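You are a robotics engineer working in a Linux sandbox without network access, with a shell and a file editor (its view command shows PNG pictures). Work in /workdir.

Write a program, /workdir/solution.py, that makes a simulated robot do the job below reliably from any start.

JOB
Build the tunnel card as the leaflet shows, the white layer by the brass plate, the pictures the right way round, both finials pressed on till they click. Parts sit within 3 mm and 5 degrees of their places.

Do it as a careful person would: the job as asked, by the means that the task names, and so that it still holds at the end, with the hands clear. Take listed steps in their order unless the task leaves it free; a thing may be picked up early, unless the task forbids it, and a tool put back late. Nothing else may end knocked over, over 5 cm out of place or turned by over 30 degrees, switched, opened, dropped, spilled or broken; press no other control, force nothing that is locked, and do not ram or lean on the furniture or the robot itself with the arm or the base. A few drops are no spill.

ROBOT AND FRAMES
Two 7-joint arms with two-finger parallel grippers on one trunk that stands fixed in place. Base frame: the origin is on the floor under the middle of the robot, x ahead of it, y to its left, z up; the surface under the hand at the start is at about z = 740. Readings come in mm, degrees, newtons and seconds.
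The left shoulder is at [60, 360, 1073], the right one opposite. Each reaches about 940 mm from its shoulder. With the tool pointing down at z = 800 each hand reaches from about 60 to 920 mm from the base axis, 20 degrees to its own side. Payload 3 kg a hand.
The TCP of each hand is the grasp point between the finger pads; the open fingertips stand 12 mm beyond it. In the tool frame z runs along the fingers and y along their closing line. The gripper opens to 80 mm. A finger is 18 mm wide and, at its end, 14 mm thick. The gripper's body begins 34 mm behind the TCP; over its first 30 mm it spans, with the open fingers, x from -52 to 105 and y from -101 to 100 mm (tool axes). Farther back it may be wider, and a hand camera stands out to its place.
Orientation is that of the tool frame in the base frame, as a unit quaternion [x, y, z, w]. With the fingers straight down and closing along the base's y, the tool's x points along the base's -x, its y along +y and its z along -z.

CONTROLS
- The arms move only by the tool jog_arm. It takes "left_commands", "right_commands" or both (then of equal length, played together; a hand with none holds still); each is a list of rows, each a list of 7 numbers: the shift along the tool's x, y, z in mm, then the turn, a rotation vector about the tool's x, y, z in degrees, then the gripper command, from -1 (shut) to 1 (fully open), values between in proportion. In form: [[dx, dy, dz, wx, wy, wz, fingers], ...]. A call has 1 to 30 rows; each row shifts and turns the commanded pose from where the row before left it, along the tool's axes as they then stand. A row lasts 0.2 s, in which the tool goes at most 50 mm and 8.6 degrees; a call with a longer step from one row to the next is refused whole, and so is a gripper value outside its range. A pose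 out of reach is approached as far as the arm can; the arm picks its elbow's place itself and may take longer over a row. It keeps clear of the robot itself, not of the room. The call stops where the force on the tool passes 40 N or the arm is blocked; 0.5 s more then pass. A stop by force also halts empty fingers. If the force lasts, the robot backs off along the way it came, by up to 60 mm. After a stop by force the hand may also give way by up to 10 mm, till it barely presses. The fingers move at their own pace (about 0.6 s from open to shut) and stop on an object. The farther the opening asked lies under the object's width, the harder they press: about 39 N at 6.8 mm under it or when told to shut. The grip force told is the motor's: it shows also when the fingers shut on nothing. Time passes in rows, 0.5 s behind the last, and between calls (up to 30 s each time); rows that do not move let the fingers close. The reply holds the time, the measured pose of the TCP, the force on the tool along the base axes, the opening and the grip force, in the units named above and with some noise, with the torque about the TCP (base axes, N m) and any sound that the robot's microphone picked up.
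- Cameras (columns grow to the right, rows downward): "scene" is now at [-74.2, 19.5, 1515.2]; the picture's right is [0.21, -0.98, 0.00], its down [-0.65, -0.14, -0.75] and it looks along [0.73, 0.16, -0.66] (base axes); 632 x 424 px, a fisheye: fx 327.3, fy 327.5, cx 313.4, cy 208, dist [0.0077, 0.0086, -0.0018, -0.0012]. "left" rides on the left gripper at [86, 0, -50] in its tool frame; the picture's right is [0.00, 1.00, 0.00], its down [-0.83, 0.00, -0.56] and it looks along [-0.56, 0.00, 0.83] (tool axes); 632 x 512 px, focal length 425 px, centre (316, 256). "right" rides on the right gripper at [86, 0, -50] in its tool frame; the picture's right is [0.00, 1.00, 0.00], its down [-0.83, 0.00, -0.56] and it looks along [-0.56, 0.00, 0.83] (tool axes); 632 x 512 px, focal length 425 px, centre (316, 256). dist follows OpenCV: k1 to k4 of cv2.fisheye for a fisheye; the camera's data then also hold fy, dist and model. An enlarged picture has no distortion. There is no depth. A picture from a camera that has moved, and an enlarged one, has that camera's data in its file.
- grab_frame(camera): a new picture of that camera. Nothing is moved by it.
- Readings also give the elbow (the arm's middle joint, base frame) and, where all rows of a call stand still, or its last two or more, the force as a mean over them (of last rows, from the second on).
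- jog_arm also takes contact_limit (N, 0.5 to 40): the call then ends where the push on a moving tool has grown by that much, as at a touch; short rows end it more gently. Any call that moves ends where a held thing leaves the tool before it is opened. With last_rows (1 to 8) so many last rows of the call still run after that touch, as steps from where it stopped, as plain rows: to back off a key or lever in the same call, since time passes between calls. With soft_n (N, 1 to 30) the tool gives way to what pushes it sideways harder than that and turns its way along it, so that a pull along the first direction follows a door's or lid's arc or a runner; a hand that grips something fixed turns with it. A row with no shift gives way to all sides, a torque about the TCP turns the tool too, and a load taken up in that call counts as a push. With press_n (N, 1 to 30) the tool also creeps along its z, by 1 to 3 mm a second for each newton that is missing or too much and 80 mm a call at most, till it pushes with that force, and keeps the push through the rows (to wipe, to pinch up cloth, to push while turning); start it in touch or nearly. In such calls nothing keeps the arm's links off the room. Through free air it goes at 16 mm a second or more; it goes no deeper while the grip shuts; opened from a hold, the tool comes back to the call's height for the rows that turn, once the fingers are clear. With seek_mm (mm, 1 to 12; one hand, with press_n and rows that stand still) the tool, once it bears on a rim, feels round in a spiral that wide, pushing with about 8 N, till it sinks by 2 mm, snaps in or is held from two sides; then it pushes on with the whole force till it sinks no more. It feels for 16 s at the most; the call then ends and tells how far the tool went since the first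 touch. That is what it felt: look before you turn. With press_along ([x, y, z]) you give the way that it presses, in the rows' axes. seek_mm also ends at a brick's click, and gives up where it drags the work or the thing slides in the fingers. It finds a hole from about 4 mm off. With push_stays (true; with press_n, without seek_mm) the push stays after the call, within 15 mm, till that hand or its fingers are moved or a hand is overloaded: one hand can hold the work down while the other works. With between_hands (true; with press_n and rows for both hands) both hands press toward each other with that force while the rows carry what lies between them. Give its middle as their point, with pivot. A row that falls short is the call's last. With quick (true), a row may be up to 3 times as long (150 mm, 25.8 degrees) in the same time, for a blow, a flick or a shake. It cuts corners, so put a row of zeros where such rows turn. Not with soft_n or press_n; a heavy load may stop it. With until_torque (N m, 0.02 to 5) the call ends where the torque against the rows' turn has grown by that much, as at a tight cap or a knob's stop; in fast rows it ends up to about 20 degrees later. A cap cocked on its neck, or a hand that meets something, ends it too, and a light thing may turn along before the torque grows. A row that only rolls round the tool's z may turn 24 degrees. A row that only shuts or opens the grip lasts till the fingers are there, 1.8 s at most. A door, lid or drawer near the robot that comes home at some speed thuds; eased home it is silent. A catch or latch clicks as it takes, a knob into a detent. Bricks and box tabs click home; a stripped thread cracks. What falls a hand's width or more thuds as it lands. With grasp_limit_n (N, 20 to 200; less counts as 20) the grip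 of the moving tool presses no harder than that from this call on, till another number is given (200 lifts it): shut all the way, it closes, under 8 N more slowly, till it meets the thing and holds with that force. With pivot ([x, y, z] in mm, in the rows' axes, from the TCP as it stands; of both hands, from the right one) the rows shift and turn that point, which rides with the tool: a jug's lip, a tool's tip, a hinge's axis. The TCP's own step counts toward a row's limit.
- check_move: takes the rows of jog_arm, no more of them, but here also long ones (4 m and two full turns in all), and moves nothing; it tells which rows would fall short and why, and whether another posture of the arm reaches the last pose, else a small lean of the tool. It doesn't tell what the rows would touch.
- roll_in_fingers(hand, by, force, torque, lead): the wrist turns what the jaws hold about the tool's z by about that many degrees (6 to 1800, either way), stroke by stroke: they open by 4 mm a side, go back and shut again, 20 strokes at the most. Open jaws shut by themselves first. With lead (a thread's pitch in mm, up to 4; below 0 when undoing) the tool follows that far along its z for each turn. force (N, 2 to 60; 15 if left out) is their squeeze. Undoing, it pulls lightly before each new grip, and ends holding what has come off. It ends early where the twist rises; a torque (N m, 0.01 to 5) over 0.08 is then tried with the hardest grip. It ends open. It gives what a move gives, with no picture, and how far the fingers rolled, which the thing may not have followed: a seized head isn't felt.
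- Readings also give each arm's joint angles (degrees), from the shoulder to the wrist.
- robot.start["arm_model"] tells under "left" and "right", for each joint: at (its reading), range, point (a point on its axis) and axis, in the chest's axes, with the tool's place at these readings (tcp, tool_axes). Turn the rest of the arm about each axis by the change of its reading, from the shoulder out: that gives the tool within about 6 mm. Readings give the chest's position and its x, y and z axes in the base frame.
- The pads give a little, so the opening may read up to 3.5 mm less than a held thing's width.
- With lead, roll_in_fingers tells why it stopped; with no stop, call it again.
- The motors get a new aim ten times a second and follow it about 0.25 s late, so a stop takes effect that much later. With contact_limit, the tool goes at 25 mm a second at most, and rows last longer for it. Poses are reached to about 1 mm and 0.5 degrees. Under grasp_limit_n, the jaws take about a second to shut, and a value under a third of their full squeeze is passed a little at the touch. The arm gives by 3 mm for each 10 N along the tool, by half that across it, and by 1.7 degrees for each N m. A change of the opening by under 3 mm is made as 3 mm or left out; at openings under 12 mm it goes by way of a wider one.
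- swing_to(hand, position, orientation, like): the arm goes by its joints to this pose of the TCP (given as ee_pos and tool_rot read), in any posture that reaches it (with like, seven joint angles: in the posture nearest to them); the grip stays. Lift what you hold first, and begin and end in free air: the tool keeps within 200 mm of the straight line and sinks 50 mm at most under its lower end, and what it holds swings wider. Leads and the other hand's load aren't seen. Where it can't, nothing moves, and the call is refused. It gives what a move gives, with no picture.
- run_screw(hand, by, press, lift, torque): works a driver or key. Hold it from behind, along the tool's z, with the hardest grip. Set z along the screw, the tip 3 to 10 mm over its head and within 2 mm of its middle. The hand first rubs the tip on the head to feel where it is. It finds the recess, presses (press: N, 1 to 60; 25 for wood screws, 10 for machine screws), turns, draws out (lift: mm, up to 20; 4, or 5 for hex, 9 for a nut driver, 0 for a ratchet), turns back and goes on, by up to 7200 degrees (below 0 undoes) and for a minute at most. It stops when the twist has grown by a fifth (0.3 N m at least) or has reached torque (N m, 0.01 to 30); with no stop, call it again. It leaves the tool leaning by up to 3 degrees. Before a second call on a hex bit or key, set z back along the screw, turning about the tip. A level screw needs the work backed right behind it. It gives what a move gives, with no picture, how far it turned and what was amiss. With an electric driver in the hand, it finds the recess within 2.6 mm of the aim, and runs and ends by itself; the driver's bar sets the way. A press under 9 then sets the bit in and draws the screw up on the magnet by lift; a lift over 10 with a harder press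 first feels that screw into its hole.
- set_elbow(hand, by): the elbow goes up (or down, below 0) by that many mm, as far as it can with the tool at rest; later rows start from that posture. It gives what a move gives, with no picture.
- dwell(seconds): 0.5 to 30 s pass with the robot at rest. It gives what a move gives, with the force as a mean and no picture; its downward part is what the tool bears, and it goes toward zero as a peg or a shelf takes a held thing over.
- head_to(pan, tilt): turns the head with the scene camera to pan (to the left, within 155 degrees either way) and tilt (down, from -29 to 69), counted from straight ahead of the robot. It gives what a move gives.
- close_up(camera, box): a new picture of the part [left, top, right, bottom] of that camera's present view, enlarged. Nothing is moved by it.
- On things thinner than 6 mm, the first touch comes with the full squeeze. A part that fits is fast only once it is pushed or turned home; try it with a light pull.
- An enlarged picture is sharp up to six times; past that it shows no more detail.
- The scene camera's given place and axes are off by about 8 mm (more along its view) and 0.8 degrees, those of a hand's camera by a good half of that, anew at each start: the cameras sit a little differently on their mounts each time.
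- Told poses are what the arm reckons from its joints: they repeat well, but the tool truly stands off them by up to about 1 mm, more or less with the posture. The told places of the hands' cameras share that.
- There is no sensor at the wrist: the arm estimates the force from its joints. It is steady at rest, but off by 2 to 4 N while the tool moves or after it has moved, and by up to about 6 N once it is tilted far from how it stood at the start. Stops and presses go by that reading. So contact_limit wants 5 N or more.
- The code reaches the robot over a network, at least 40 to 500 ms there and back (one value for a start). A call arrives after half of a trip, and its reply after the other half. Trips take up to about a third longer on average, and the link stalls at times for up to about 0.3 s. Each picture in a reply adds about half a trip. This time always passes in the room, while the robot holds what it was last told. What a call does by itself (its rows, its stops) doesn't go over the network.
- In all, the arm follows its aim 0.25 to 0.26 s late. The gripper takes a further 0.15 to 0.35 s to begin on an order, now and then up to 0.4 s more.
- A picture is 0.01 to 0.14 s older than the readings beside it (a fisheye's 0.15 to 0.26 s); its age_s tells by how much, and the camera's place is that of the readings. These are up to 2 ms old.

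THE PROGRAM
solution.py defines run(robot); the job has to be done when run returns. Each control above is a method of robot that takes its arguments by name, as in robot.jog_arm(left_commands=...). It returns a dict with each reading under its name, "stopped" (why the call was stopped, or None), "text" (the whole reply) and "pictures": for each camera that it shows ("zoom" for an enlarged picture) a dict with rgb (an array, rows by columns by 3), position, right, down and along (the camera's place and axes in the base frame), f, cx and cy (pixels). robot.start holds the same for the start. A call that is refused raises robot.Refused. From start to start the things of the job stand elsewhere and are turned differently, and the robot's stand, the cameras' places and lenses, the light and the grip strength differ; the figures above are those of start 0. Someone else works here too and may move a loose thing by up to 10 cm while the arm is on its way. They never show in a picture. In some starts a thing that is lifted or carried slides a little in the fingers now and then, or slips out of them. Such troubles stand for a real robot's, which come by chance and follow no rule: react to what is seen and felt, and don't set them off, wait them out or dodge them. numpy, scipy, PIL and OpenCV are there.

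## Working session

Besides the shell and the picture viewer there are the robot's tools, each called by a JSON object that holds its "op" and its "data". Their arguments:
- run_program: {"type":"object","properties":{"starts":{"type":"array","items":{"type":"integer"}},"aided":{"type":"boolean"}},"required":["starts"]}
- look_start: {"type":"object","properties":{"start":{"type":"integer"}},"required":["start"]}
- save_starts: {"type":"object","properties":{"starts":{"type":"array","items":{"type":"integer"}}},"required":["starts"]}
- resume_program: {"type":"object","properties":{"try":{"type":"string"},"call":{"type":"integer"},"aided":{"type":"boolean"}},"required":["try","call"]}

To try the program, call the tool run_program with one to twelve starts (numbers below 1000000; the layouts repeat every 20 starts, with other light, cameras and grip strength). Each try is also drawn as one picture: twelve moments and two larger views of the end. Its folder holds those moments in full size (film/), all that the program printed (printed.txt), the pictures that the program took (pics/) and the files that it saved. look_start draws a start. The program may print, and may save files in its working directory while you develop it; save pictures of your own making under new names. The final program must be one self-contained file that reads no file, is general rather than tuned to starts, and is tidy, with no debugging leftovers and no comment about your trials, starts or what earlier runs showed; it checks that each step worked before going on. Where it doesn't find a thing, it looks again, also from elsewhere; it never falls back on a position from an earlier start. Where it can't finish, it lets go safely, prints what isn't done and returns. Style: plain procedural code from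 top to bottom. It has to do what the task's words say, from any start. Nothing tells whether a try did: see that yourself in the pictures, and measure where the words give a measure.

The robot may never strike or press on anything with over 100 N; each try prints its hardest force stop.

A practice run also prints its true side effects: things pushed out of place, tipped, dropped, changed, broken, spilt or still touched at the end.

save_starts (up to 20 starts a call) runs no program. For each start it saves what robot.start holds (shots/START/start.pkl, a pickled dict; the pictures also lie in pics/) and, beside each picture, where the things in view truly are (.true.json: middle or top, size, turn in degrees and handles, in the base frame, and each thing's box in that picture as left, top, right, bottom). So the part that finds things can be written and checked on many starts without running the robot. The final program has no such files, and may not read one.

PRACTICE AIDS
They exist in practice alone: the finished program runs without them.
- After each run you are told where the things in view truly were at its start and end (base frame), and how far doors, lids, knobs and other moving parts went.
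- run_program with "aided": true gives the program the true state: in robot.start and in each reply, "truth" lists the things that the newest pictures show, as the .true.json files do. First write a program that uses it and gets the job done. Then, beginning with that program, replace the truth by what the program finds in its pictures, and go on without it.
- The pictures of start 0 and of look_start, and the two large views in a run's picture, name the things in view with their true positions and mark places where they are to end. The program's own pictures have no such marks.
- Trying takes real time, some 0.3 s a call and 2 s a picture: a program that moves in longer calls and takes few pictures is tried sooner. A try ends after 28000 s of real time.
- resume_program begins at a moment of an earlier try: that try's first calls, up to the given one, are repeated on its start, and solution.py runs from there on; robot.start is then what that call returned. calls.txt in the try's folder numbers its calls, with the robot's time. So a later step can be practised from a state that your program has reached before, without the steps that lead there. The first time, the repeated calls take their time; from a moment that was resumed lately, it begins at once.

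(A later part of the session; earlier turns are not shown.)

View /workdir/v/m1.png

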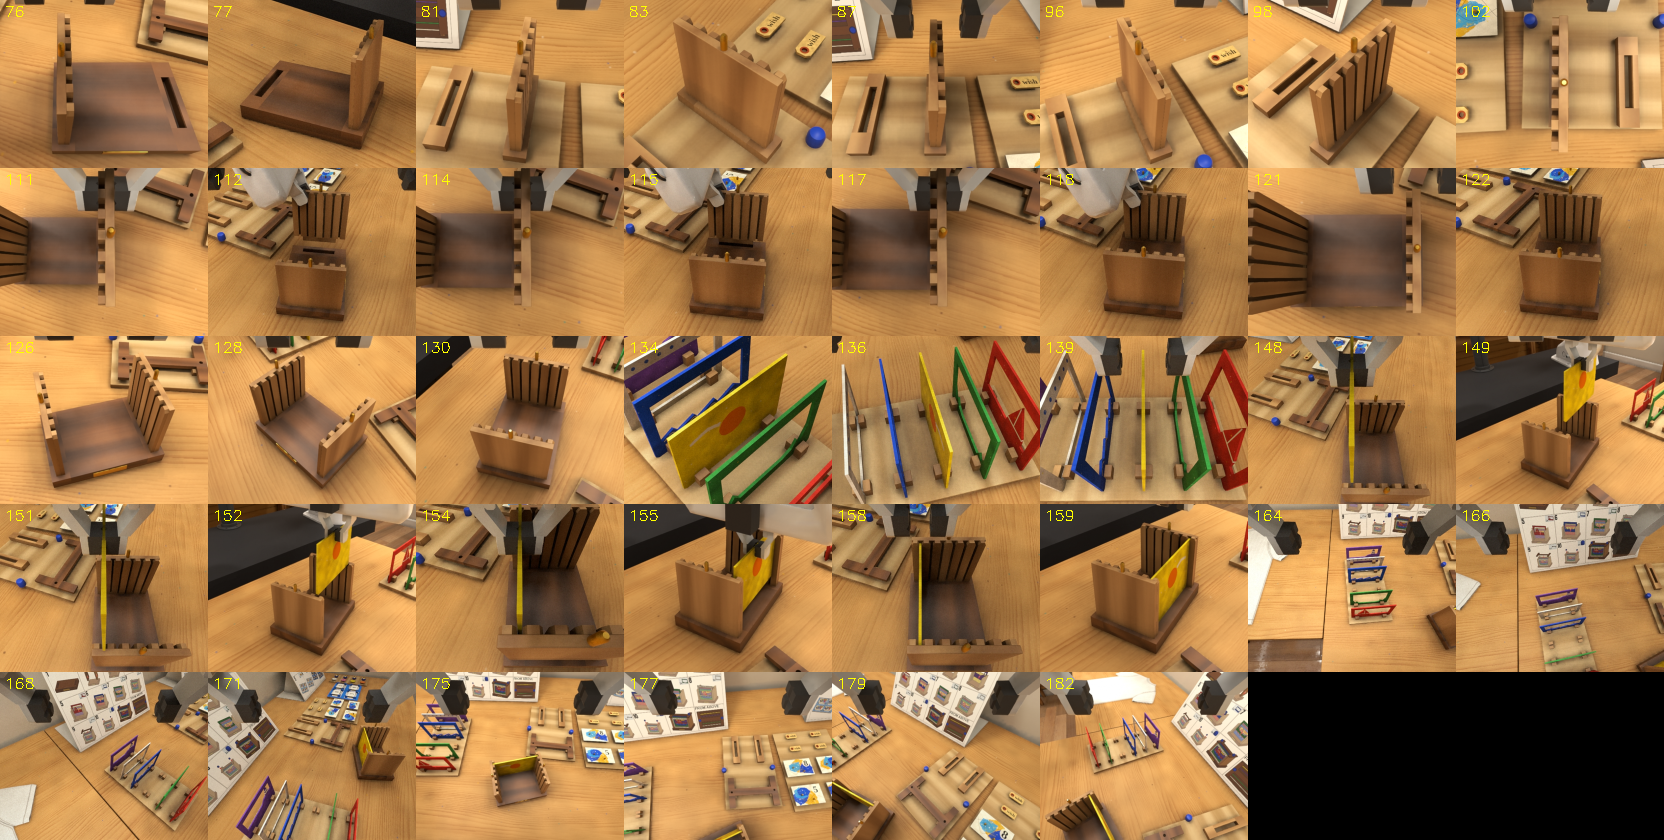

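View /workdir/v/m2.png

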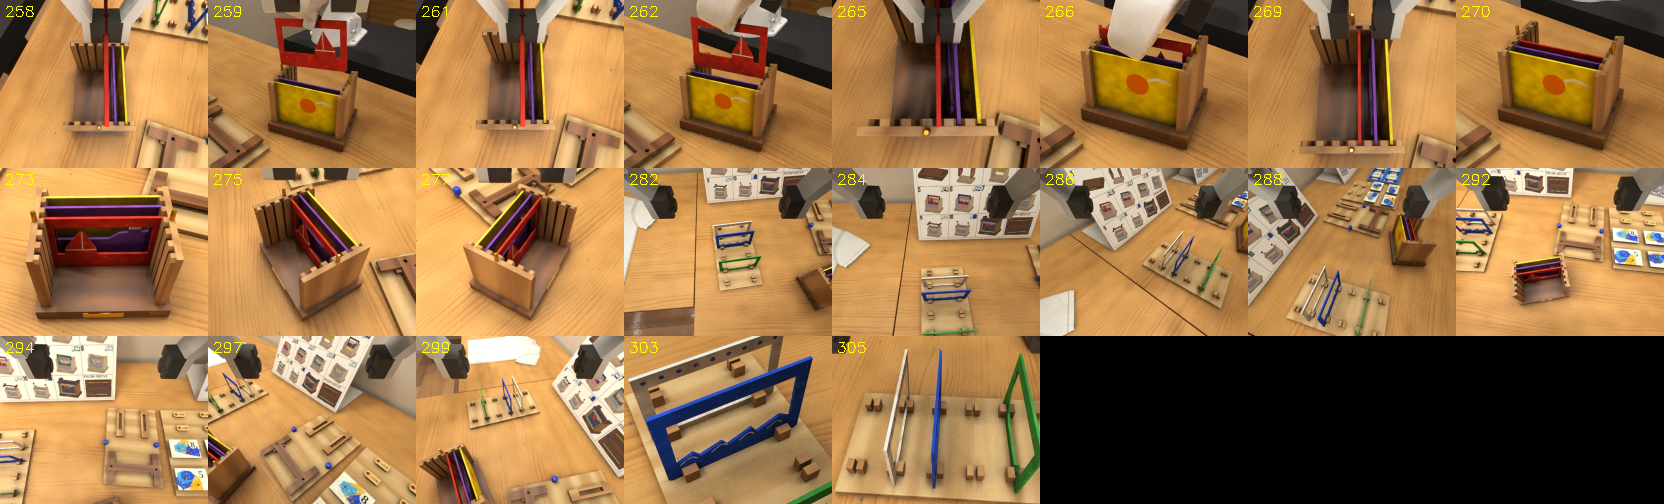

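View /workdir/v/m.png

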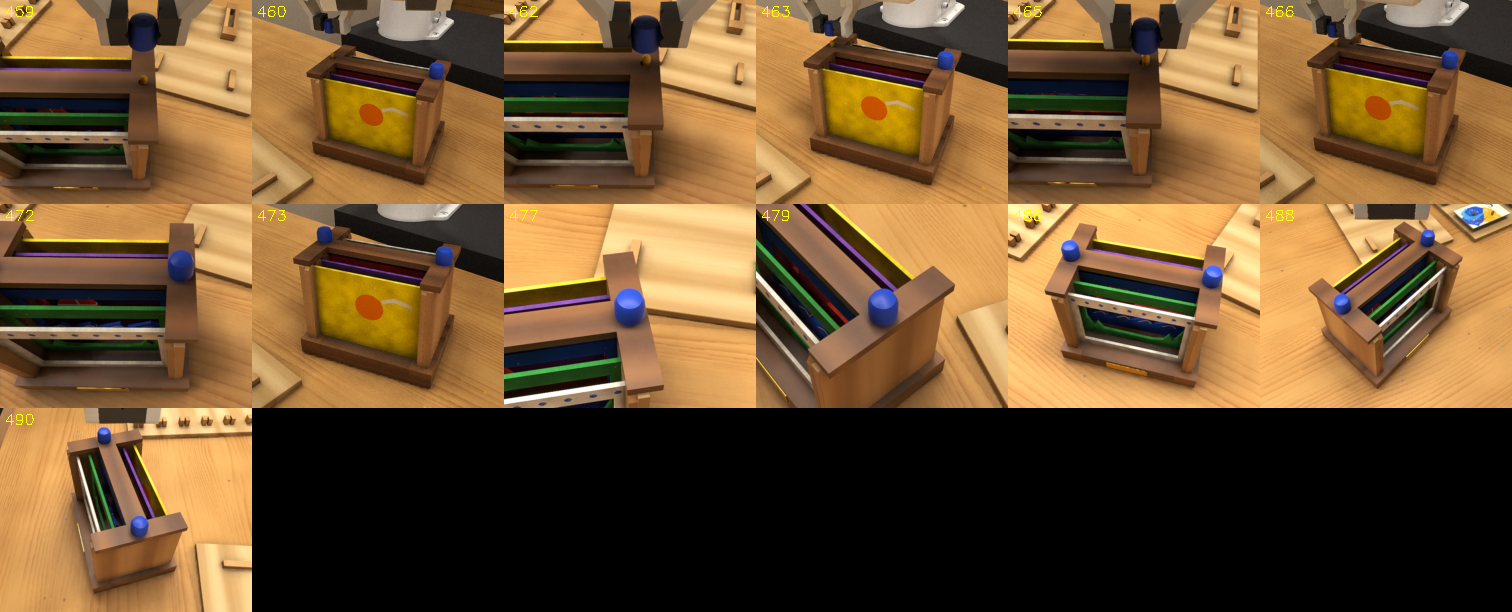

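```bash
cd /workdir && grep -n "does not look as it should" -B22 -A6 solution.py; sed -n 940,1075p solution.py; sed -n 225,275p runs/041_start506/calls.txt | tr '\n' ';'
```

```text
1064-def misfit(name):
1065-    """How the part stands off its place: sideways, upward, and by angle."""
1066-    d = min((untwist(inv(goal) @ S.pose[name]) for goal in goals(name)), key=norm)
1067-    return norm(d[:2]), d[2], norm(d[3:]) * (kind(name) != 'finial') + tilt(S.pose[name]) / 3 * (kind(name) == 'finial')
1068-
1069-
1070-def in_place(name):
1071-    aside, up, angle = misfit(name)
1072-    return aside < 2.2 and abs(up) < 1.8 and angle < 2.2
1073-
1074-
1075-def settle_card(plinth):
1076-    """Notes the plinth's pose, and that of the parts on it."""
1077-    S.pose['plinth'] = plinth
1078-    S.pose.update({name: goals(name)[0] for name in S.built})
1079-
1080-
1081-def anchored(view):
1082-    """The view, with its eye shifted so that it shows the card where that is known to be."""
1083-    card = {name: S.pose[name] for name in S.built}
1084-    motion, share = fit([view], card, (2, 2, 1.2, 0.15, 0.15, 1), S.pose['plinth'])
1085-    if share < 0.6:
1086:        raise Setback('the card does not look as it should')
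1087-    return {**view, 'eye': inv(motion) @ view['eye']}
1088-
1089-
1090-def find_card():
1091-    """Measures the plinth anew, and searches for it if it has been moved; returns the close views."""
1092-    was = S.pose['plinth']
                return True
            del S.pose[name]
    return False


def locate(name):
    """Makes sure where a loose part is; if it is not where it was, searches the bench, then the likeliest spots from nearer."""
    if name in S.pose and len(S.tried) != 3 and inspect(name):
        return
    if name in S.pose:
        S.hints[name].append(S.pose.pop(name))
    hints = S.hints[name][-2:]
    S.searches += 1
    views = survey(S.first_survey if hints and S.searches % 2 else ())
    options = candidates(name, views, False, hints + kin(name)) + candidates(name, views, True, hints)
    if confirm(name, options):
        return
    for spot in [pose for pose, _ in sorted(options, key=lambda option: -option[1])[:1]] + hints[:1]:
        S.pose[name] = raised(spot, min(0, TABLE + 60 - apply(spot, centre(name))[2]))
        nearer = look_round(nearer_hand(name), [name], 300, 3, enlarged=False)
        if confirm(name, candidates(name, nearer, True, [S.pose.pop(name)])):
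            return
    raise Setback(f'the {name} was not found')


def kin(name):
    """The poses of the other loose parts of the same kind; such parts are laid out side by side."""
    return [pose for other, pose in S.pose.items() if kind(other) == kind(name) and other not in [name, *S.built]]


def free_spot():
    """A place within reach of both hands with bare table all round it."""
    known = outline([name for name in S.pose if name not in S.held.values()])
    known = np.vstack([known, *(apply(pose, corners(boxes)) for pose, boxes in S.holders)])
    spots = np.array([(x, y, TABLE) for x in range(420, 600, 20) for y in range(-200, 201, 25)])
    disc = np.array([(*point, 0) for radius in (20, 45, 70) for point in circle(0, 0, radius, 12)])
    points, bare = (spots[:, None] + disc).reshape(-1, 3), 0
    for view in S.overview:
        shown = sample(likeness(view, 'table'), pixels(view, points)[None])[0] > 0.2
        bare = np.maximum(bare, shown & in_sight(view, points, []))
    room = norm((spots[:, None] - known)[..., :2], axis=2).min(1)
    cost = 300 * (1 - bare.reshape(len(spots), -1).mean(1)) - np.minimum(room, 140) + norm(spots - (480, 0, TABLE), axis=1) / 5
    return spots[cost.argmin()]


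# ---------------------------------------------------------------- the plinth and the cameras

def calibrate(hand):
    """Finds how the hand's camera really sits, from views of the plinth from several sides."""
    sightings, outward = [], heading(S.pose['plinth'][:3, 3] - shoulder(hand))
    park(OTHER[hand])
    for turn, steep, distance in ((-75, 54, 200), (-30, 42, 330), (30, 66, 190), (75, 54, 300)):
        cross_over(hand, viewpoint(hand, ['plinth'], distance,
                                   lambda yaw, elevation: abs(yaw - outward - turn) / 8 + abs(elevation - steep) / 8))
        view = picture(hand, outline(['plinth']) * 1.3 - 0.3 * S.pose['plinth'][:3, 3])
        motion, share = fit([view], {'plinth': S.pose['plinth']}, (9, 9, 5, 0.5, 0.5, 3), S.pose['plinth'])
        if share < 0.7:
            raise Setback('the plinth is not where it was')
        seen = motion @ S.pose['plinth']
        pieces = visible_pieces(view, {'plinth': seen}, solids(skip=['plinth']))
        sightings.append((view, apply(inv(seen), pieces.mean(1)), *nearest_edges(view, pieces, 3)))

    def plinth_at(x):
        return frame((*seen[:2, 3] + x[:2], TABLE + 20), (0, 0, heading(seen[:2, 0]) + x[2]))

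    def residuals(x):
        """x: the plinth's place, the mount's error, and a small error of the arm in each view."""
        out = [x[3:9] / (5, 5, 5, 0.6, 0.6, 0.6)]
        for (view, model, points, normals, weights), wobble in zip(sightings, x[9:].reshape(-1, 6)):
            uv = pixels({**view, 'eye': view['told'] @ twist(x[3:9] + wobble)}, apply(plinth_at(x), model))
            out += [((uv - points) * normals).sum(1) * np.sqrt(weights) / 0.5, wobble / (0.3, 0.3, 0.3, 0.06, 0.06, 0.06)]
        return np.concatenate(out)

    x = least_squares(residuals, np.zeros(9 + 6 * len(sightings))).x
    x = least_squares(residuals, x, loss='soft_l1').x
    if np.abs(x[9:].reshape(-1, 6)[:, :3]).max() > 1.5:
        raise Setback('the views of the plinth disagree')
    S.mount_error[hand], S.pose['plinth'] = twist(x[3:9]), plinth_at(x)
    return [{**view, 'eye': view['told'] @ S.mount_error[hand]} for view, *_ in sightings]


def face_the_plate(views):
    """Turns the plinth's frame so that the brass plate is on its -y face."""
    evidence = []
    for view, y in itertools.product(views, (-52, 52)):
        eye = apply(inv(S.pose['plinth']), view['eye'][:3, 3])
        spots = apply(S.pose['plinth'], [(x, y, -9) for x in (-12, -4, 4, 12, -45, -35, 35, 45)])
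        if eye[1] / y > 1.8 and in_sight(view, spots, solids()).all():
            red = sample(view['image'], pixels(view, spots)[None])[0, :, 0]
            shines = np.median(red[:4]) / np.median(red[4:])
            evidence.append(np.clip(shines - 1.4, -0.4, 0.8) * np.sign(y))
    if abs(sum(evidence)) < 0.25:
        raise Setback('the brass plate was not made out')
    if sum(evidence) > 0:
        S.pose['plinth'] = S.pose['plinth'] @ frame(turn=(0, 0, 180))


def take_stock():
    """Finds the plinth, sets the cameras right by it, and notes roughly where the other parts are."""
    S.pose, views = {}, survey()
    found = [option for view in views[0::4] + views[1::4] for option in candidates('plinth', [view], False)[:1]]
    S.pose['plinth'] = max(found, key=lambda option: option[1])[0]
    S.back = S.pose['plinth'][0, 3] + 130
    face_the_plate(calibrate('left') + calibrate('right'))
    S.overview = S.first_survey = views = [{**view, 'eye': view['told'] @ S.mount_error[view['hand']]} for view in views]
    for name in list(PLACES)[1:]:
        for pose, rating in candidates(name, views, False, kin(name))[:1]:
            if rating > 0.7:
                S.pose[name] = pose
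    if {'top bar', 'first side'} <= set(S.pose) and (inv(S.pose['top bar']) @ S.pose['first side'])[1, 3] < 0:
        S.pose['top bar'] = S.pose['top bar'] @ frame(turn=(0, 0, 180))  # its rest reaches on under the sides, toward +y
    S.holders = [(pose, HOLDERS[kind(name)]) for name, pose in S.pose.items() if kind(name) in HOLDERS]
    S.back = max(S.back, outline([name for name in S.pose if kind(name) != 'finial'])[:, 0].max() + 30)
    S.built = ['plinth']


# ---------------------------------------------------------------- the card

def goals(name):
    """The poses that are right for the part on the card."""
    turns = {'bar': (0, 180), 'finial': range(0, 360, 30)}.get(kind(name), (0,))
    return [S.pose['plinth'] @ PLACES[name] @ frame(turn=(0, 0, turn)) for turn in turns]


def misfit(name):
    """How the part stands off its place: sideways, upward, and by angle."""
    d = min((untwist(inv(goal) @ S.pose[name]) for goal in goals(name)), key=norm)
    return norm(d[:2]), d[2], norm(d[3:]) * (kind(name) != 'finial') + tilt(S.pose[name]) / 3 * (kind(name) == 'finial')


def in_place(name):
    aside, up, angle = misfit(name)
    return aside < 2.2 and abs(up) < 1.8 and angle < 2.2


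def settle_card(plinth):
225 451.7 s close_up;226 453.6 s jog_arm;227 453.6 s close_up;228 453.9 s close_up;229 458.7 s jog_arm;230 458.8 s close_up;231 459.0 s close_up;232 461.1 s jog_arm;233 462.6 s jog_arm;234 462.7 s close_up;235 463.0 s close_up;236 468.8 s jog_arm;237 472.7 s jog_arm;238 472.7 s close_up;239 476.0 s jog_arm;240 476.1 s close_up;241 480.6 s jog_arm;242 480.6 s close_up;243 489.2 s jog_arm;244 492.9 s jog_arm;245 496.1 s jog_arm;246 496.2 s grab_frame;247 498.2 s jog_arm;248 498.2 s grab_frame;249 501.0 s jog_arm;250 501.1 s grab_frame;251 503.5 s jog_arm;252 503.6 s grab_frame;253 505.8 s jog_arm;254 508.9 s jog_arm;255 512.1 s jog_arm;256 512.2 s grab_frame;257 514.6 s jog_arm;258 514.6 s grab_frame;259 517.2 s jog_arm;260 517.3 s grab_frame;261 519.5 s jog_arm;262 519.6 s grab_frame;263 553.0 s jog_arm;264 556.5 s jog_arm;265 556.6 s close_up;266 559.7 s jog_arm;267 559.8 s close_up;268 564.7 s jog_arm;269 566.5 s jog_arm;270 566.5 s close_up;271 567.8 s jog_arm;272 569.6 s jog_arm;273 571.3 s jog_arm;274 572.9 s jog_arm;275 576.5 s jog_arm;
```

```bash
cd /workdir && cmp solution.py bak/solution_041.py && echo same; grep -n -i "truth\|open(\|imwrite\|pickle\|debug\|todo\|trial\|start [0-9]\|sleep" solution.py; grep -n "print(" solution.py; sed -n 1,40p solution.py; python -m pyflakes solution.py 2>&1 | head
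```

```text
same
696:    """The sum and count of the image's values under the points of many trial poses.
724:    Many trial poses are strewn over the bench, most where its colour shows and near the hints.
750:        """Lifts the trial poses out of the table; a standing part has its known height."""
1562:            print('Setback:', trouble)
1578:            print('Setback:', trouble)
1593:    print('The card is built.' if complete else 'Not done: ' + ', '.join(missing))
"""Builds the tunnel card: two sides, six layers, the top bar and two finials on the plinth.

Lengths are in mm and angles in degrees. A pose is a 4 x 4 matrix in the base frame.
Each part is found by its colour and outline, and measured by fitting its edges to pictures.
"""
import collections
import contextlib
import functools
import itertools
import math
import types

import cv2
import numpy as np
from numpy.linalg import inv, norm
from scipy.ndimage import gaussian_filter1d, maximum_filter1d
from scipy.optimize import least_squares
from scipy.spatial.transform import Rotation

TABLE = 740.0
CLEAR = TABLE + 150  # whatever travels stays above this height
SIGN = {'left': 1, 'right': -1}
OTHER = {'left': 'right', 'right': 'left'}
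S = types.SimpleNamespace()  # all that is known of the robot and the parts


class Setback(Exception):
    """A step went wrong; the part has to be looked for and taken anew."""


# ---------------------------------------------------------------- poses

def frame(place=(0, 0, 0), turn=(0, 0, 0)):
    pose = np.eye(4)
    pose[:3, :3] = Rotation.from_rotvec(turn, degrees=True).as_matrix()
    pose[:3, 3] = place
    return pose


def twist(six):
python3.13: No module named pyflakes
```

{"op": "run_program", "data": {"starts": [510,511,512,513,514,515,516,517,518,519]}}

```text
start 510: the program ran to its end; ended at 663 s after 341 calls; force stops 0; side effects: none; picture: runs/042_start510/film.png
truly, at the start (base frame, mm): tunnel card plinth middle [685.0, 45.0, 750.0], turned -2.0 degrees; yellow sky layer middle [575.0, 244.0, 791.0], turned -76.0 degrees; purple cliff layer middle [697.0, 274.0, 791.0], turned -76.0 degrees; red boat layer middle [493.0, 224.0, 791.0], turned -76.0 degrees; blue wave layer middle [615.0, 254.0, 791.0], turned -76.0 degrees; green dune layer middle [535.0, 235.0, 791.0], turned -76.0 degrees; white window layer middle [654.0, 264.0, 791.0], turned -76.0 degrees; grooved side middle [665.0, -111.0, 806.0], turned -92.0 degrees; grooved side middle [663.0, -191.0, 806.0], turned -92.0 degrees; top bar middle [518.0, -147.0, 760.0], turned -92.0 degrees; blue finial middle [754.0, -57.0, 747.0], turned 84.0 degrees; blue finial middle [576.0, -173.0, 756.0], turned -92.0 degrees; layer stand middle [595.0, 249.0, 751.0], turned -76.0 degrees; frame rest middle [596.0, -149.0, 750.0], turned -92.0 degrees; number five card middle [608.0, -303.0, 762.0], turned -90.0 degrees; number eight card middle [694.0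, -303.0, 762.0], turned -90.0 degrees
truly, at the end (base frame, mm): tunnel card plinth middle [685.0, 45.0, 750.0], turned -2.0 degrees; yellow sky layer middle [687.0, 81.0, 802.0], turned -2.0 degrees; purple cliff layer middle [686.0, 67.0, 802.0], turned -2.0 degrees; red boat layer middle [685.0, 53.0, 802.0], turned -2.0 degrees; blue wave layer middle [685.0, 39.0, 802.0], turned -2.0 degrees; green dune layer middle [684.0, 25.0, 802.0], turned -2.0 degrees; white window layer middle [684.0, 11.0, 802.0], turned -2.0 degrees; grooved side middle [624.0, 48.0, 805.0], turned -2.0 degrees; grooved side middle [747.0, 43.0, 805.0], turned 178.0 degrees; top bar middle [686.0, 46.0, 851.0], turned -2.0 degrees; blue finial middle [622.0, 48.0, 862.0], turned 82.0 degrees; blue finial middle [749.0, 43.0, 862.0], turned 152.0 degrees; number nine card middle [608.0, -415.0, 762.0], turned -90.0 degrees; number three card middle [694.0, -415.0, 762.0], turned -90.0 degrees; number five card middle [608.0, -303.0, 762.0], turned -90.0 degrees; card rest middle [700.0, -359.0, 748.0], turned -90.0 degrees
Setback: the second finial did not click
The card is built.

start 511: the program ran to its end; ended at 742 s after 339 calls; force stops 0; side effects: none; picture: runs/042_start511/film.png
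truly, at the start (base frame, mm): tunnel card plinth middle [537.0, 61.0, 750.0], turned 80.0 degrees; yellow sky layer middle [620.0, 259.0, 791.0], turned -84.0 degrees; purple cliff layer middle [745.0, 272.0, 791.0], turned -84.0 degrees; red boat layer middle [536.0, 250.0, 791.0], turned -84.0 degrees; blue wave layer middle [661.0, 263.0, 791.0], turned -84.0 degrees; green dune layer middle [579.0, 255.0, 791.0], turned -84.0 degrees; white window layer middle [701.0, 268.0, 791.0], turned -84.0 degrees; grooved side middle [688.0, -99.0, 806.0], turned -90.0 degrees; grooved side middle [688.0, -179.0, 806.0], turned -90.0 degrees; top bar middle [542.0, -138.0, 760.0], turned -90.0 degrees; blue finial middle [600.0, -114.0, 756.0], turned -90.0 degrees; blue finial middle [600.0, -162.0, 756.0], turned -90.0 degrees; frame rest middle [620.0, -139.0, 750.0], turned -90.0 degrees; number five card middle [558.0, -303.0, 762.0], turned -90.0 degrees; number eight card middle [644.0, -303.0, 762.0], turned -90.0 degrees; layer stand middle [641.0, 261.0, 751.0], turned -84.0 degrees
truly, at the end (base frame, mm): tunnel card plinth middle [537.0, 61.0, 750.0], turned 80.0 degrees; yellow sky layer middle [502.0, 68.0, 802.0], turned 80.0 degrees; purple cliff layer middle [516.0, 66.0, 802.0], turned 80.0 degrees; red boat layer middle [529.0, 63.0, 802.0], turned 80.0 degrees; blue wave layer middle [543.0, 61.0, 802.0], turned 80.0 degrees; green dune layer middle [557.0, 58.0, 802.0], turned 80.0 degrees; white window layer middle [571.0, 56.0, 802.0], turned 80.0 degrees; grooved side middle [525.0, 1.0, 805.0], turned 80.0 degrees; grooved side middle [548.0, 122.0, 805.0], turned -100.0 degrees; top bar middle [536.0, 62.0, 851.0], turned -100.0 degrees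; blue finial middle [525.0, -1.0, 862.0], turned -11.0 degrees; blue finial middle [548.0, 124.0, 862.0], turned -11.0 degrees; number nine card middle [558.0, -415.0, 762.0], turned -90.0 degrees; number three card middle [644.0, -415.0, 762.0], turned -90.0 degrees; number five card middle [558.0, -303.0, 762.0], turned -90.0 degrees; card rest middle [650.0, -359.0, 748.0], turned -90.0 degrees
The card is built.

start 512: the program ran to its end; ended at 841 s after 386 calls; force stops 0; side effects: none; picture: runs/042_start512/film.png
truly, at the start (base frame, mm): tunnel card plinth middle [583.0, -25.0, 750.0], turned -112.0 degrees; yellow sky layer middle [635.0, 161.0, 791.0], turned -92.0 degrees; purple cliff layer middle [761.0, 156.0, 791.0], turned -92.0 degrees; red boat layer middle [551.0, 164.0, 791.0], turned -92.0 degrees; blue wave layer middle [677.0, 159.0, 791.0], turned -92.0 degrees; green dune layer middle [595.0, 162.0, 791.0], turned -92.0 degrees; white window layer middle [717.0, 158.0, 791.0], turned -92.0 degrees; grooved side middle [773.0, -184.0, 806.0], turned -84.0 degrees; grooved side middle [782.0, -264.0, 806.0], turned -84.0 degrees; top bar middle [633.0, -240.0, 760.0], turned -84.0 degrees; blue finial middle [712.0, -274.0, 756.0], turned 79.0 degrees; blue finial middle [718.0, -347.0, 747.0], turned -98.0 degrees; frame rest middle [710.0, -232.0, 750.0], turned -84.0 degrees; number eight card middle [694.0, -403.0, 762.0], turned -90.0 degrees; number five card middle [608.0, -403.0, 762.0], turned -90.0 degrees; layer stand middle [656.0, 160.0, 751.0], turned -92.0 degrees
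truly, at the end (base frame, mm): tunnel card plinth middle [581.0, -24.0, 750.0], turned -110.0 degrees; yellow sky layer middle [614.0, -35.0, 802.0], turned -110.0 degrees; purple cliff layer middle [601.0, -31.0, 802.0], turned -110.0 degrees; red boat layer middle [588.0, -26.0, 802.0], turned -110.0 degrees; blue wave layer middle [575.0, -21.0, 802.0], turned -110.0 degrees; green dune layer middle [562.0, -16.0, 802.0], turned -110.0 degrees; white window layer middle [549.0, -12.0, 802.0], turned -110.0 degrees; grooved side middle [602.0, 34.0, 805.0], turned -110.0 degrees; grooved side middle [560.0, -82.0, 805.0], turned 70.0 degrees; top bar middle [582.0, -24.0, 851.0], turned 70.0 degrees; blue finial middle [560.0, -84.0, 862.0], turned 29.0 degrees; blue finial middle [603.0, 36.0, 862.0], turned -39.0 degrees; number nine card middle [608.0, -515.0, 762.0], turned -90.0 degrees; number five card middle [608.0, -403.0, 762.0], turned -90.0 degrees; number three card middle [694.0, -515.0, 762.0], turned -90.0 degrees; number eight card middle [695.0, -402.0, 762.0], turned -90.0 degrees
Setback: the fingers did not get hold of the first finial
The card is built.

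start 513: the program ran to its end; ended at 687 s after 334 calls; force stops 0; side effects: none; picture: runs/042_start513/film.png
truly, at the start (base frame, mm): tunnel card plinth middle [534.0, 83.0, 750.0], turned 10.0 degrees; yellow sky layer middle [754.0, 263.0, 791.0], turned -88.0 degrees; purple cliff layer middle [880.0, 267.0, 791.0], turned -88.0 degrees; red boat layer middle [670.0, 261.0, 791.0], turned -88.0 degrees; blue wave layer middle [796.0, 264.0, 791.0], turned -88.0 degrees; green dune layer middle [713.0, 262.0, 791.0], turned -88.0 degrees; white window layer middle [835.0, 265.0, 791.0], turned -88.0 degrees; grooved side middle [807.0, -105.0, 806.0], turned -91.0 degrees; grooved side middle [806.0, -185.0, 806.0], turned -91.0 degrees; top bar middle [660.0, -143.0, 760.0], turned -91.0 degrees; blue finial middle [766.0, -27.0, 747.0], turned 31.0 degrees; blue finial middle [718.0, -168.0, 756.0], turned -91.0 degrees; frame rest middle [738.0, -144.0, 750.0], turned -91.0 degrees; number five card middle [658.0, -303.0, 762.0], turned -90.0 degrees; number eight card middle [744.0, -303.0, 762.0], turned -90.0 degrees; layer stand middle [775.0, 264.0, 751.0], turned -88.0 degrees
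truly, at the end (base frame, mm): tunnel card plinth middle [534.0, 83.0, 750.0], turned 10.0 degrees; yellow sky layer middle [528.0, 118.0, 802.0], turned 10.0 degrees; purple cliff layer middle [531.0, 105.0, 802.0], turned 9.0 degrees; red boat layer middle [533.0, 91.0, 802.0], turned 9.0 degrees; blue wave layer middle [535.0, 77.0, 802.0], turned 9.0 degrees; green dune layer middle [537.0, 63.0, 802.0], turned 9.0 degrees; white window layer middle [540.0, 49.0, 802.0], turned 10.0 degrees; grooved side middle [473.0, 74.0, 805.0], turned 10.0 degrees; grooved side middle [595.0, 94.0, 805.0], turned -171.0 degrees; top bar middle [534.0, 84.0, 851.0], turned 10.0 degrees; blue finial middle [470.0, 73.0, 862.0], turned 42.0 degrees; blue finial middle [597.0, 94.0, 862.0], turned -82.0 degrees; number nine card middle [658.0, -415.0, 762.0], turned -90.0 degrees; number three card middle [744.0, -415.0, 762.0], turned -90.0 degrees; number five card middle [658.0, -303.0, 762.0], turned -90.0 degrees; card rest middle [750.0, -360.0, 748.0], turned -90.0 degrees
The card is built.

start 514: the program ran to its end; ended at 693 s after 340 calls; force stops 0; side effects: none; picture: runs/042_start514/film.png
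truly, at the start (base frame, mm): tunnel card plinth middle [558.0, -40.0, 750.0], turned 180.0 degrees; yellow sky layer middle [655.0, 119.0, 791.0], turned -97.0 degrees; purple cliff layer middle [780.0, 103.0, 791.0], turned -97.0 degrees; red boat layer middle [572.0, 130.0, 791.0], turned -97.0 degrees; blue wave layer middle [697.0, 114.0, 791.0], turned -97.0 degrees; green dune layer middle [615.0, 125.0, 791.0], turned -97.0 degrees; white window layer middle [736.0, 109.0, 791.0], turned -97.0 degrees; grooved side middle [747.0, -171.0, 806.0], turned -93.0 degrees; grooved side middle [742.0, -251.0, 806.0], turned -93.0 degrees; top bar middle [599.0, -203.0, 760.0], turned -93.0 degrees; blue finial middle [658.0, -182.0, 756.0], turned -93.0 degrees; blue finial middle [655.0, -230.0, 756.0], turned -93.0 degrees; frame rest middle [677.0, -207.0, 750.0], turned -93.0 degrees; number five card middle [608.0, -403.0, 762.0], turned -90.0 degrees; number eight card middle [694.0, -403.0, 762.0], turned -90.0 degrees; wish tag middle [762.0, -414.0, 758.0], turned -90.0 degrees
truly, at the end (base frame, mm): tunnel card plinth middle [558.0, -40.0, 750.0], turned 180.0 degrees; yellow sky layer middle [559.0, -75.0, 802.0], turned 180.0 degrees; purple cliff layer middle [559.0, -61.0, 802.0], turned 180.0 degrees; red boat layer middle [559.0, -47.0, 802.0], turned 180.0 degrees; blue wave layer middle [559.0, -33.0, 802.0], turned 180.0 degrees; green dune layer middle [560.0, -19.0, 802.0], turned 180.0 degrees; white window layer middle [560.0, -5.0, 802.0], turned 180.0 degrees; grooved side middle [620.0, -40.0, 805.0], turned 180.0 degrees; grooved side middle [497.0, -39.0, 805.0], turned 0.0 degrees; top bar middle [559.0, -40.0, 851.0], turned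 180.0 degrees; blue finial middle [623.0, -40.0, 862.0], turned 116.0 degrees; blue finial middle [495.0, -39.0, 862.0], turned 86.0 degrees; number nine card middle [608.0, -515.0, 762.0], turned -90.0 degrees; number five card middle [608.0, -403.0, 762.0], turned -90.0 degrees; number three card middle [694.0, -515.0, 762.0], turned -90.0 degrees; number eight card middle [694.0, -403.0, 762.0], turned -90.0 degrees
The card is built.

start 515: the program ran to its end; ended at 729 s after 353 calls; force stops 1, the hardest at 40 N; side effects: none; picture: runs/042_start515/film.png
truly, at the start (base frame, mm): tunnel card plinth middle [559.0, 23.0, 750.0], turned -14.0 degrees; yellow sky layer middle [632.0, 192.0, 791.0], turned -89.0 degrees; purple cliff layer middle [758.0, 193.0, 791.0], turned -89.0 degrees; red boat layer middle [548.0, 191.0, 791.0], turned -89.0 degrees; blue wave layer middle [674.0, 192.0, 791.0], turned -89.0 degrees; green dune layer middle [591.0, 192.0, 791.0], turned -89.0 degrees; white window layer middle [714.0, 193.0, 791.0], turned -89.0 degrees; grooved side middle [744.0, -152.0, 806.0], turned -87.0 degrees; grooved side middle [748.0, -232.0, 806.0], turned -87.0 degrees; top bar middle [600.0, -198.0, 760.0], turned -87.0 degrees; blue finial middle [691.0, 30.0, 747.0], turned -114.0 degrees; blue finial middle [668.0, -193.0, 756.0], turned -81.0 degrees; number five card middle [558.0, -353.0, 762.0], turned -90.0 degrees; frame rest middle [678.0, -195.0, 750.0], turned -87.0 degrees; number eight card middle [644.0, -353.0, 762.0], turned -90.0 degrees; layer stand middle [653.0, 192.0, 751.0], turned -89.0 degrees
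truly, at the end (base frame, mm): tunnel card plinth middle [560.0, 23.0, 750.0], turned -14.0 degrees; yellow sky layer middle [568.0, 57.0, 802.0], turned -14.0 degrees; purple cliff layer middle [565.0, 44.0, 802.0], turned -14.0 degrees; red boat layer middle [562.0, 30.0, 802.0], turned -14.0 degrees; blue wave layer middle [558.0, 17.0, 802.0], turned -14.0 degrees; green dune layer middle [555.0, 3.0, 802.0], turned -14.0 degrees; white window layer middle [551.0, -11.0, 802.0], turned -14.0 degrees; grooved side middle [499.0, 38.0, 805.0], turned -14.0 degrees; grooved side middle [620.0, 9.0, 805.0], turned 166.0 degrees; top bar middle [560.0, 23.0, 851.0], turned -13.0 degrees; blue finial middle [497.0, 39.0, 862.0], turned -116.0 degrees; blue finial middle [622.0, 9.0, 862.0], turned -92.0 degrees; number nine card middle [558.0, -465.0, 762.0], turned -90.0 degrees; number three card middle [644.0, -465.0, 762.0], turned -90.0 degrees; number five card middle [558.0, -353.0, 762.0], turned -90.0 degrees; card rest middle [650.0, -410.0, 748.0], turned -90.0 degrees
Setback: the first finial did not click
The card is built.

start 516: the program ran to its end; ended at 667 s after 335 calls; force stops 0; side effects: none; picture: runs/042_start516/film.png
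truly, at the start (base frame, mm): tunnel card plinth middle [569.0, 45.0, 750.0], turned -180.0 degrees; yellow sky layer middle [616.0, 200.0, 791.0], turned -85.0 degrees; purple cliff layer middle [741.0, 210.0, 791.0], turned -85.0 degrees; red boat layer middle [532.0, 193.0, 791.0], turned -85.0 degrees; blue wave layer middle [657.0, 203.0, 791.0], turned -85.0 degrees; green dune layer middle [575.0, 196.0, 791.0], turned -85.0 degrees; white window layer middle [697.0, 206.0, 791.0], turned -85.0 degrees; grooved side middle [768.0, -126.0, 806.0], turned -104.0 degrees; grooved side middle [748.0, -203.0, 806.0], turned -104.0 degrees; top bar middle [617.0, -128.0, 760.0], turned -104.0 degrees; blue finial middle [679.0, -119.0, 756.0], turned -104.0 degrees; blue finial middle [667.0, -166.0, 756.0], turned -104.0 degrees; frame rest middle [692.0, -148.0, 750.0], turned -104.0 degrees; number five card middle [608.0, -353.0, 762.0], turned -90.0 degrees; layer stand middle [637.0, 201.0, 751.0], turned -85.0 degrees; number eight card middle [694.0, -353.0, 762.0], turned -90.0 degrees
truly, at the end (base frame, mm): tunnel card plinth middle [570.0, 45.0, 750.0], turned -179.0 degrees; yellow sky layer middle [570.0, 9.0, 802.0], turned -179.0 degrees; purple cliff layer middle [570.0, 24.0, 802.0], turned -179.0 degrees; red boat layer middle [570.0, 37.0, 802.0], turned -179.0 degrees; blue wave layer middle [570.0, 51.0, 802.0], turned -179.0 degrees; green dune layer middle [570.0, 66.0, 802.0], turned -179.0 degrees; white window layer middle [570.0, 80.0, 802.0], turned -179.0 degrees; grooved side middle [632.0, 45.0, 805.0], turned -179.0 degrees; grooved side middle [508.0, 44.0, 805.0], turned 0.0 degrees; top bar middle [570.0, 44.0, 851.0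], turned -179.0 degrees; blue finial middle [634.0, 45.0, 862.0], turned 106.0 degrees; blue finial middle [506.0, 44.0, 862.0], turned 106.0 degrees; number nine card middle [608.0, -465.0, 762.0], turned -90.0 degrees; number five card middle [608.0, -353.0, 762.0], turned -90.0 degrees; number three card middle [694.0, -465.0, 762.0], turned -90.0 degrees; card rest middle [700.0, -409.0, 748.0], turned -90.0 degrees
The card is built.

start 517: the program ran to its end; ended at 740 s after 358 calls; force stops 0; side effects: none; picture: runs/042_start517/film.png
truly, at the start (base frame, mm): tunnel card plinth middle [544.0, -1.0, 750.0], turned 170.0 degrees; yellow sky layer middle [578.0, 172.0, 791.0], turned -94.0 degrees; purple cliff layer middle [704.0, 162.0, 791.0], turned -94.0 degrees; red boat layer middle [494.0, 178.0, 791.0], turned -94.0 degrees; blue wave layer middle [620.0, 168.0, 791.0], turned -94.0 degrees; green dune layer middle [538.0, 175.0, 791.0], turned -94.0 degrees; white window layer middle [660.0, 165.0, 791.0], turned -94.0 degrees; grooved side middle [744.0, -136.0, 806.0], turned -85.0 degrees; grooved side middle [751.0, -216.0, 806.0], turned -85.0 degrees; top bar middle [602.0, -190.0, 760.0], turned -85.0 degrees; blue finial middle [668.0, -119.0, 756.0], turned 74.0 degrees; blue finial middle [668.0, -326.0, 747.0], turned -18.0 degrees; layer stand middle [599.0, 170.0, 751.0], turned -94.0 degrees; number five card middle [558.0, -403.0, 762.0], turned -90.0 degrees; frame rest middle [680.0, -183.0, 750.0], turned -85.0 degrees; number eight card middle [644.0, -403.0, 762.0], turned -90.0 degrees
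truly, at the end (base frame, mm): tunnel card plinth middle [544.0, -1.0, 750.0], turned 170.0 degrees; yellow sky layer middle [539.0, -36.0, 802.0], turned 170.0 degrees; purple cliff layer middle [541.0, -22.0, 802.0], turned 170.0 degrees; red boat layer middle [544.0, -8.0, 802.0], turned 170.0 degrees; blue wave layer middle [546.0, 6.0, 802.0], turned 170.0 degrees; green dune layer middle [549.0, 19.0, 802.0], turned 170.0 degrees; white window layer middle [551.0, 33.0, 802.0], turned 170.0 degrees; grooved side middle [605.0, -12.0, 805.0], turned 170.0 degrees; grooved side middle [484.0, 10.0, 805.0], turned -10.0 degrees; top bar middle [544.0, -1.0, 851.0], turned 170.0 degrees; blue finial middle [482.0, 10.0, 862.0], turned -116.0 degrees; blue finial middle [607.0, -12.0, 862.0], turned 152.0 degrees; number nine card middle [558.0, -515.0, 762.0], turned -90.0 degrees; number five card middle [558.0, -403.0, 762.0], turned -90.0 degrees; number three card middle [644.0, -515.0, 762.0], turned -90.0 degrees; number eight card middle [644.0, -403.0, 762.0], turned -90.0 degrees
Setback: the top bar did not go in
The card is built.

start 518: the program ran to its end; ended at 631 s after 336 calls; force stops 0; side effects: none; picture: runs/042_start518/film.png
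truly, at the start (base frame, mm): tunnel card plinth middle [703.0, 84.0, 750.0], turned 175.0 degrees; yellow sky layer middle [620.0, 248.0, 791.0], turned -88.0 degrees; purple cliff layer middle [746.0, 253.0, 791.0], turned -88.0 degrees; red boat layer middle [536.0, 245.0, 791.0], turned -88.0 degrees; blue wave layer middle [662.0, 250.0, 791.0], turned -88.0 degrees; green dune layer middle [580.0, 246.0, 791.0], turned -88.0 degrees; white window layer middle [702.0, 251.0, 791.0], turned -88.0 degrees; grooved side middle [728.0, -77.0, 806.0], turned -84.0 degrees; grooved side middle [736.0, -157.0, 806.0], turned -84.0 degrees; top bar middle [586.0, -132.0, 760.0], turned -84.0 degrees; blue finial middle [593.0, 90.0, 747.0], turned 3.0 degrees; blue finial middle [647.0, -150.0, 756.0], turned -84.0 degrees; frame rest middle [664.0, -124.0, 750.0], turned -84.0 degrees; layer stand middle [641.0, 249.0, 751.0], turned -88.0 degrees; number eight card middle [644.0, -303.0, 762.0], turned -90.0 degrees; wish tag middle [712.0, -314.0, 758.0], turned -90.0 degrees
truly, at the end (base frame, mm): tunnel card plinth middle [703.0, 84.0, 750.0], turned 175.0 degrees; yellow sky layer middle [701.0, 48.0, 802.0], turned 175.0 degrees; purple cliff layer middle [703.0, 62.0, 802.0], turned 175.0 degrees; red boat layer middle [704.0, 76.0, 802.0], turned 175.0 degrees; blue wave layer middle [705.0, 90.0, 802.0], turned 175.0 degrees; green dune layer middle [706.0, 104.0, 802.0], turned 175.0 degrees; white window layer middle [707.0, 118.0, 802.0], turned 175.0 degrees; grooved side middle [765.0, 78.0, 805.0], turned 175.0 degrees; grooved side middle [642.0, 88.0, 805.0], turned -5.0 degrees; top bar middle [704.0, 83.0, 851.0], turned 175.0 degrees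; blue finial middle [640.0, 88.0, 862.0], turned 176.0 degrees; blue finial middle [767.0, 78.0, 862.0], turned -92.0 degrees; number nine card middle [558.0, -415.0, 762.0], turned -90.0 degrees; number three card middle [644.0, -415.0, 762.0], turned -90.0 degrees; number five card middle [558.0, -303.0, 762.0], turned -90.0 degrees; card rest middle [650.0, -359.0, 748.0], turned -90.0 degrees
The card is built.

start 519: the program ran to its end; ended at 721 s after 334 calls; force stops 0; side effects: none; picture: runs/042_start519/film.png
truly, at the start (base frame, mm): tunnel card plinth middle [660.0, 10.0, 750.0], turned -56.0 degrees; yellow sky layer middle [670.0, 214.0, 791.0], turned -96.0 degrees; purple cliff layer middle [796.0, 201.0, 791.0], turned -96.0 degrees; red boat layer middle [587.0, 222.0, 791.0], turned -96.0 degrees; blue wave layer middle [712.0, 210.0, 791.0], turned -96.0 degrees; green dune layer middle [630.0, 218.0, 791.0], turned -96.0 degrees; white window layer middle [752.0, 206.0, 791.0], turned -96.0 degrees; grooved side middle [774.0, -149.0, 806.0], turned -91.0 degrees; grooved side middle [773.0, -229.0, 806.0], turned -91.0 degrees; top bar middle [627.0, -187.0, 760.0], turned -91.0 degrees; blue finial middle [686.0, -164.0, 756.0], turned -91.0 degrees; blue finial middle [685.0, -212.0, 756.0], turned -91.0 degrees; number five card middle [658.0, -353.0, 762.0], turned -90.0 degrees; frame rest middle [705.0, -188.0, 750.0], turned -91.0 degrees; number eight card middle [744.0, -353.0, 762.0], turned -90.0 degrees; layer stand middle [691.0, 212.0, 751.0], turned -96.0 degrees
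truly, at the end (base frame, mm): tunnel card plinth middle [661.0, 10.0, 750.0], turned -56.0 degrees; yellow sky layer middle [690.0, 30.0, 802.0], turned -56.0 degrees; purple cliff layer middle [679.0, 22.0, 802.0], turned -56.0 degrees; red boat layer middle [667.0, 14.0, 802.0], turned -56.0 degrees; blue wave layer middle [655.0, 7.0, 802.0], turned -56.0 degrees; green dune layer middle [644.0, -1.0, 802.0], turned -56.0 degrees; white window layer middle [632.0, -9.0, 802.0], turned -56.0 degrees; grooved side middle [627.0, 62.0, 805.0], turned -56.0 degrees; grooved side middle [696.0, -41.0, 805.0], turned 124.0 degrees; top bar middle [662.0, 10.0, 851.0], turned -56.0 degrees; blue finial middle [625.0, 63.0, 862.0], turned -146.0 degrees; blue finial middle [697.0, -43.0, 862.0], turned -146.0 degrees; number nine card middle [658.0, -465.0, 762.0], turned -90.0 degrees; number five card middle [658.0, -353.0, 762.0], turned -90.0 degrees; number three card middle [744.0, -465.0, 762.0], turned -90.0 degrees; card rest middle [750.0, -409.0, 748.0], turned -90.0 degrees
The card is built.
```

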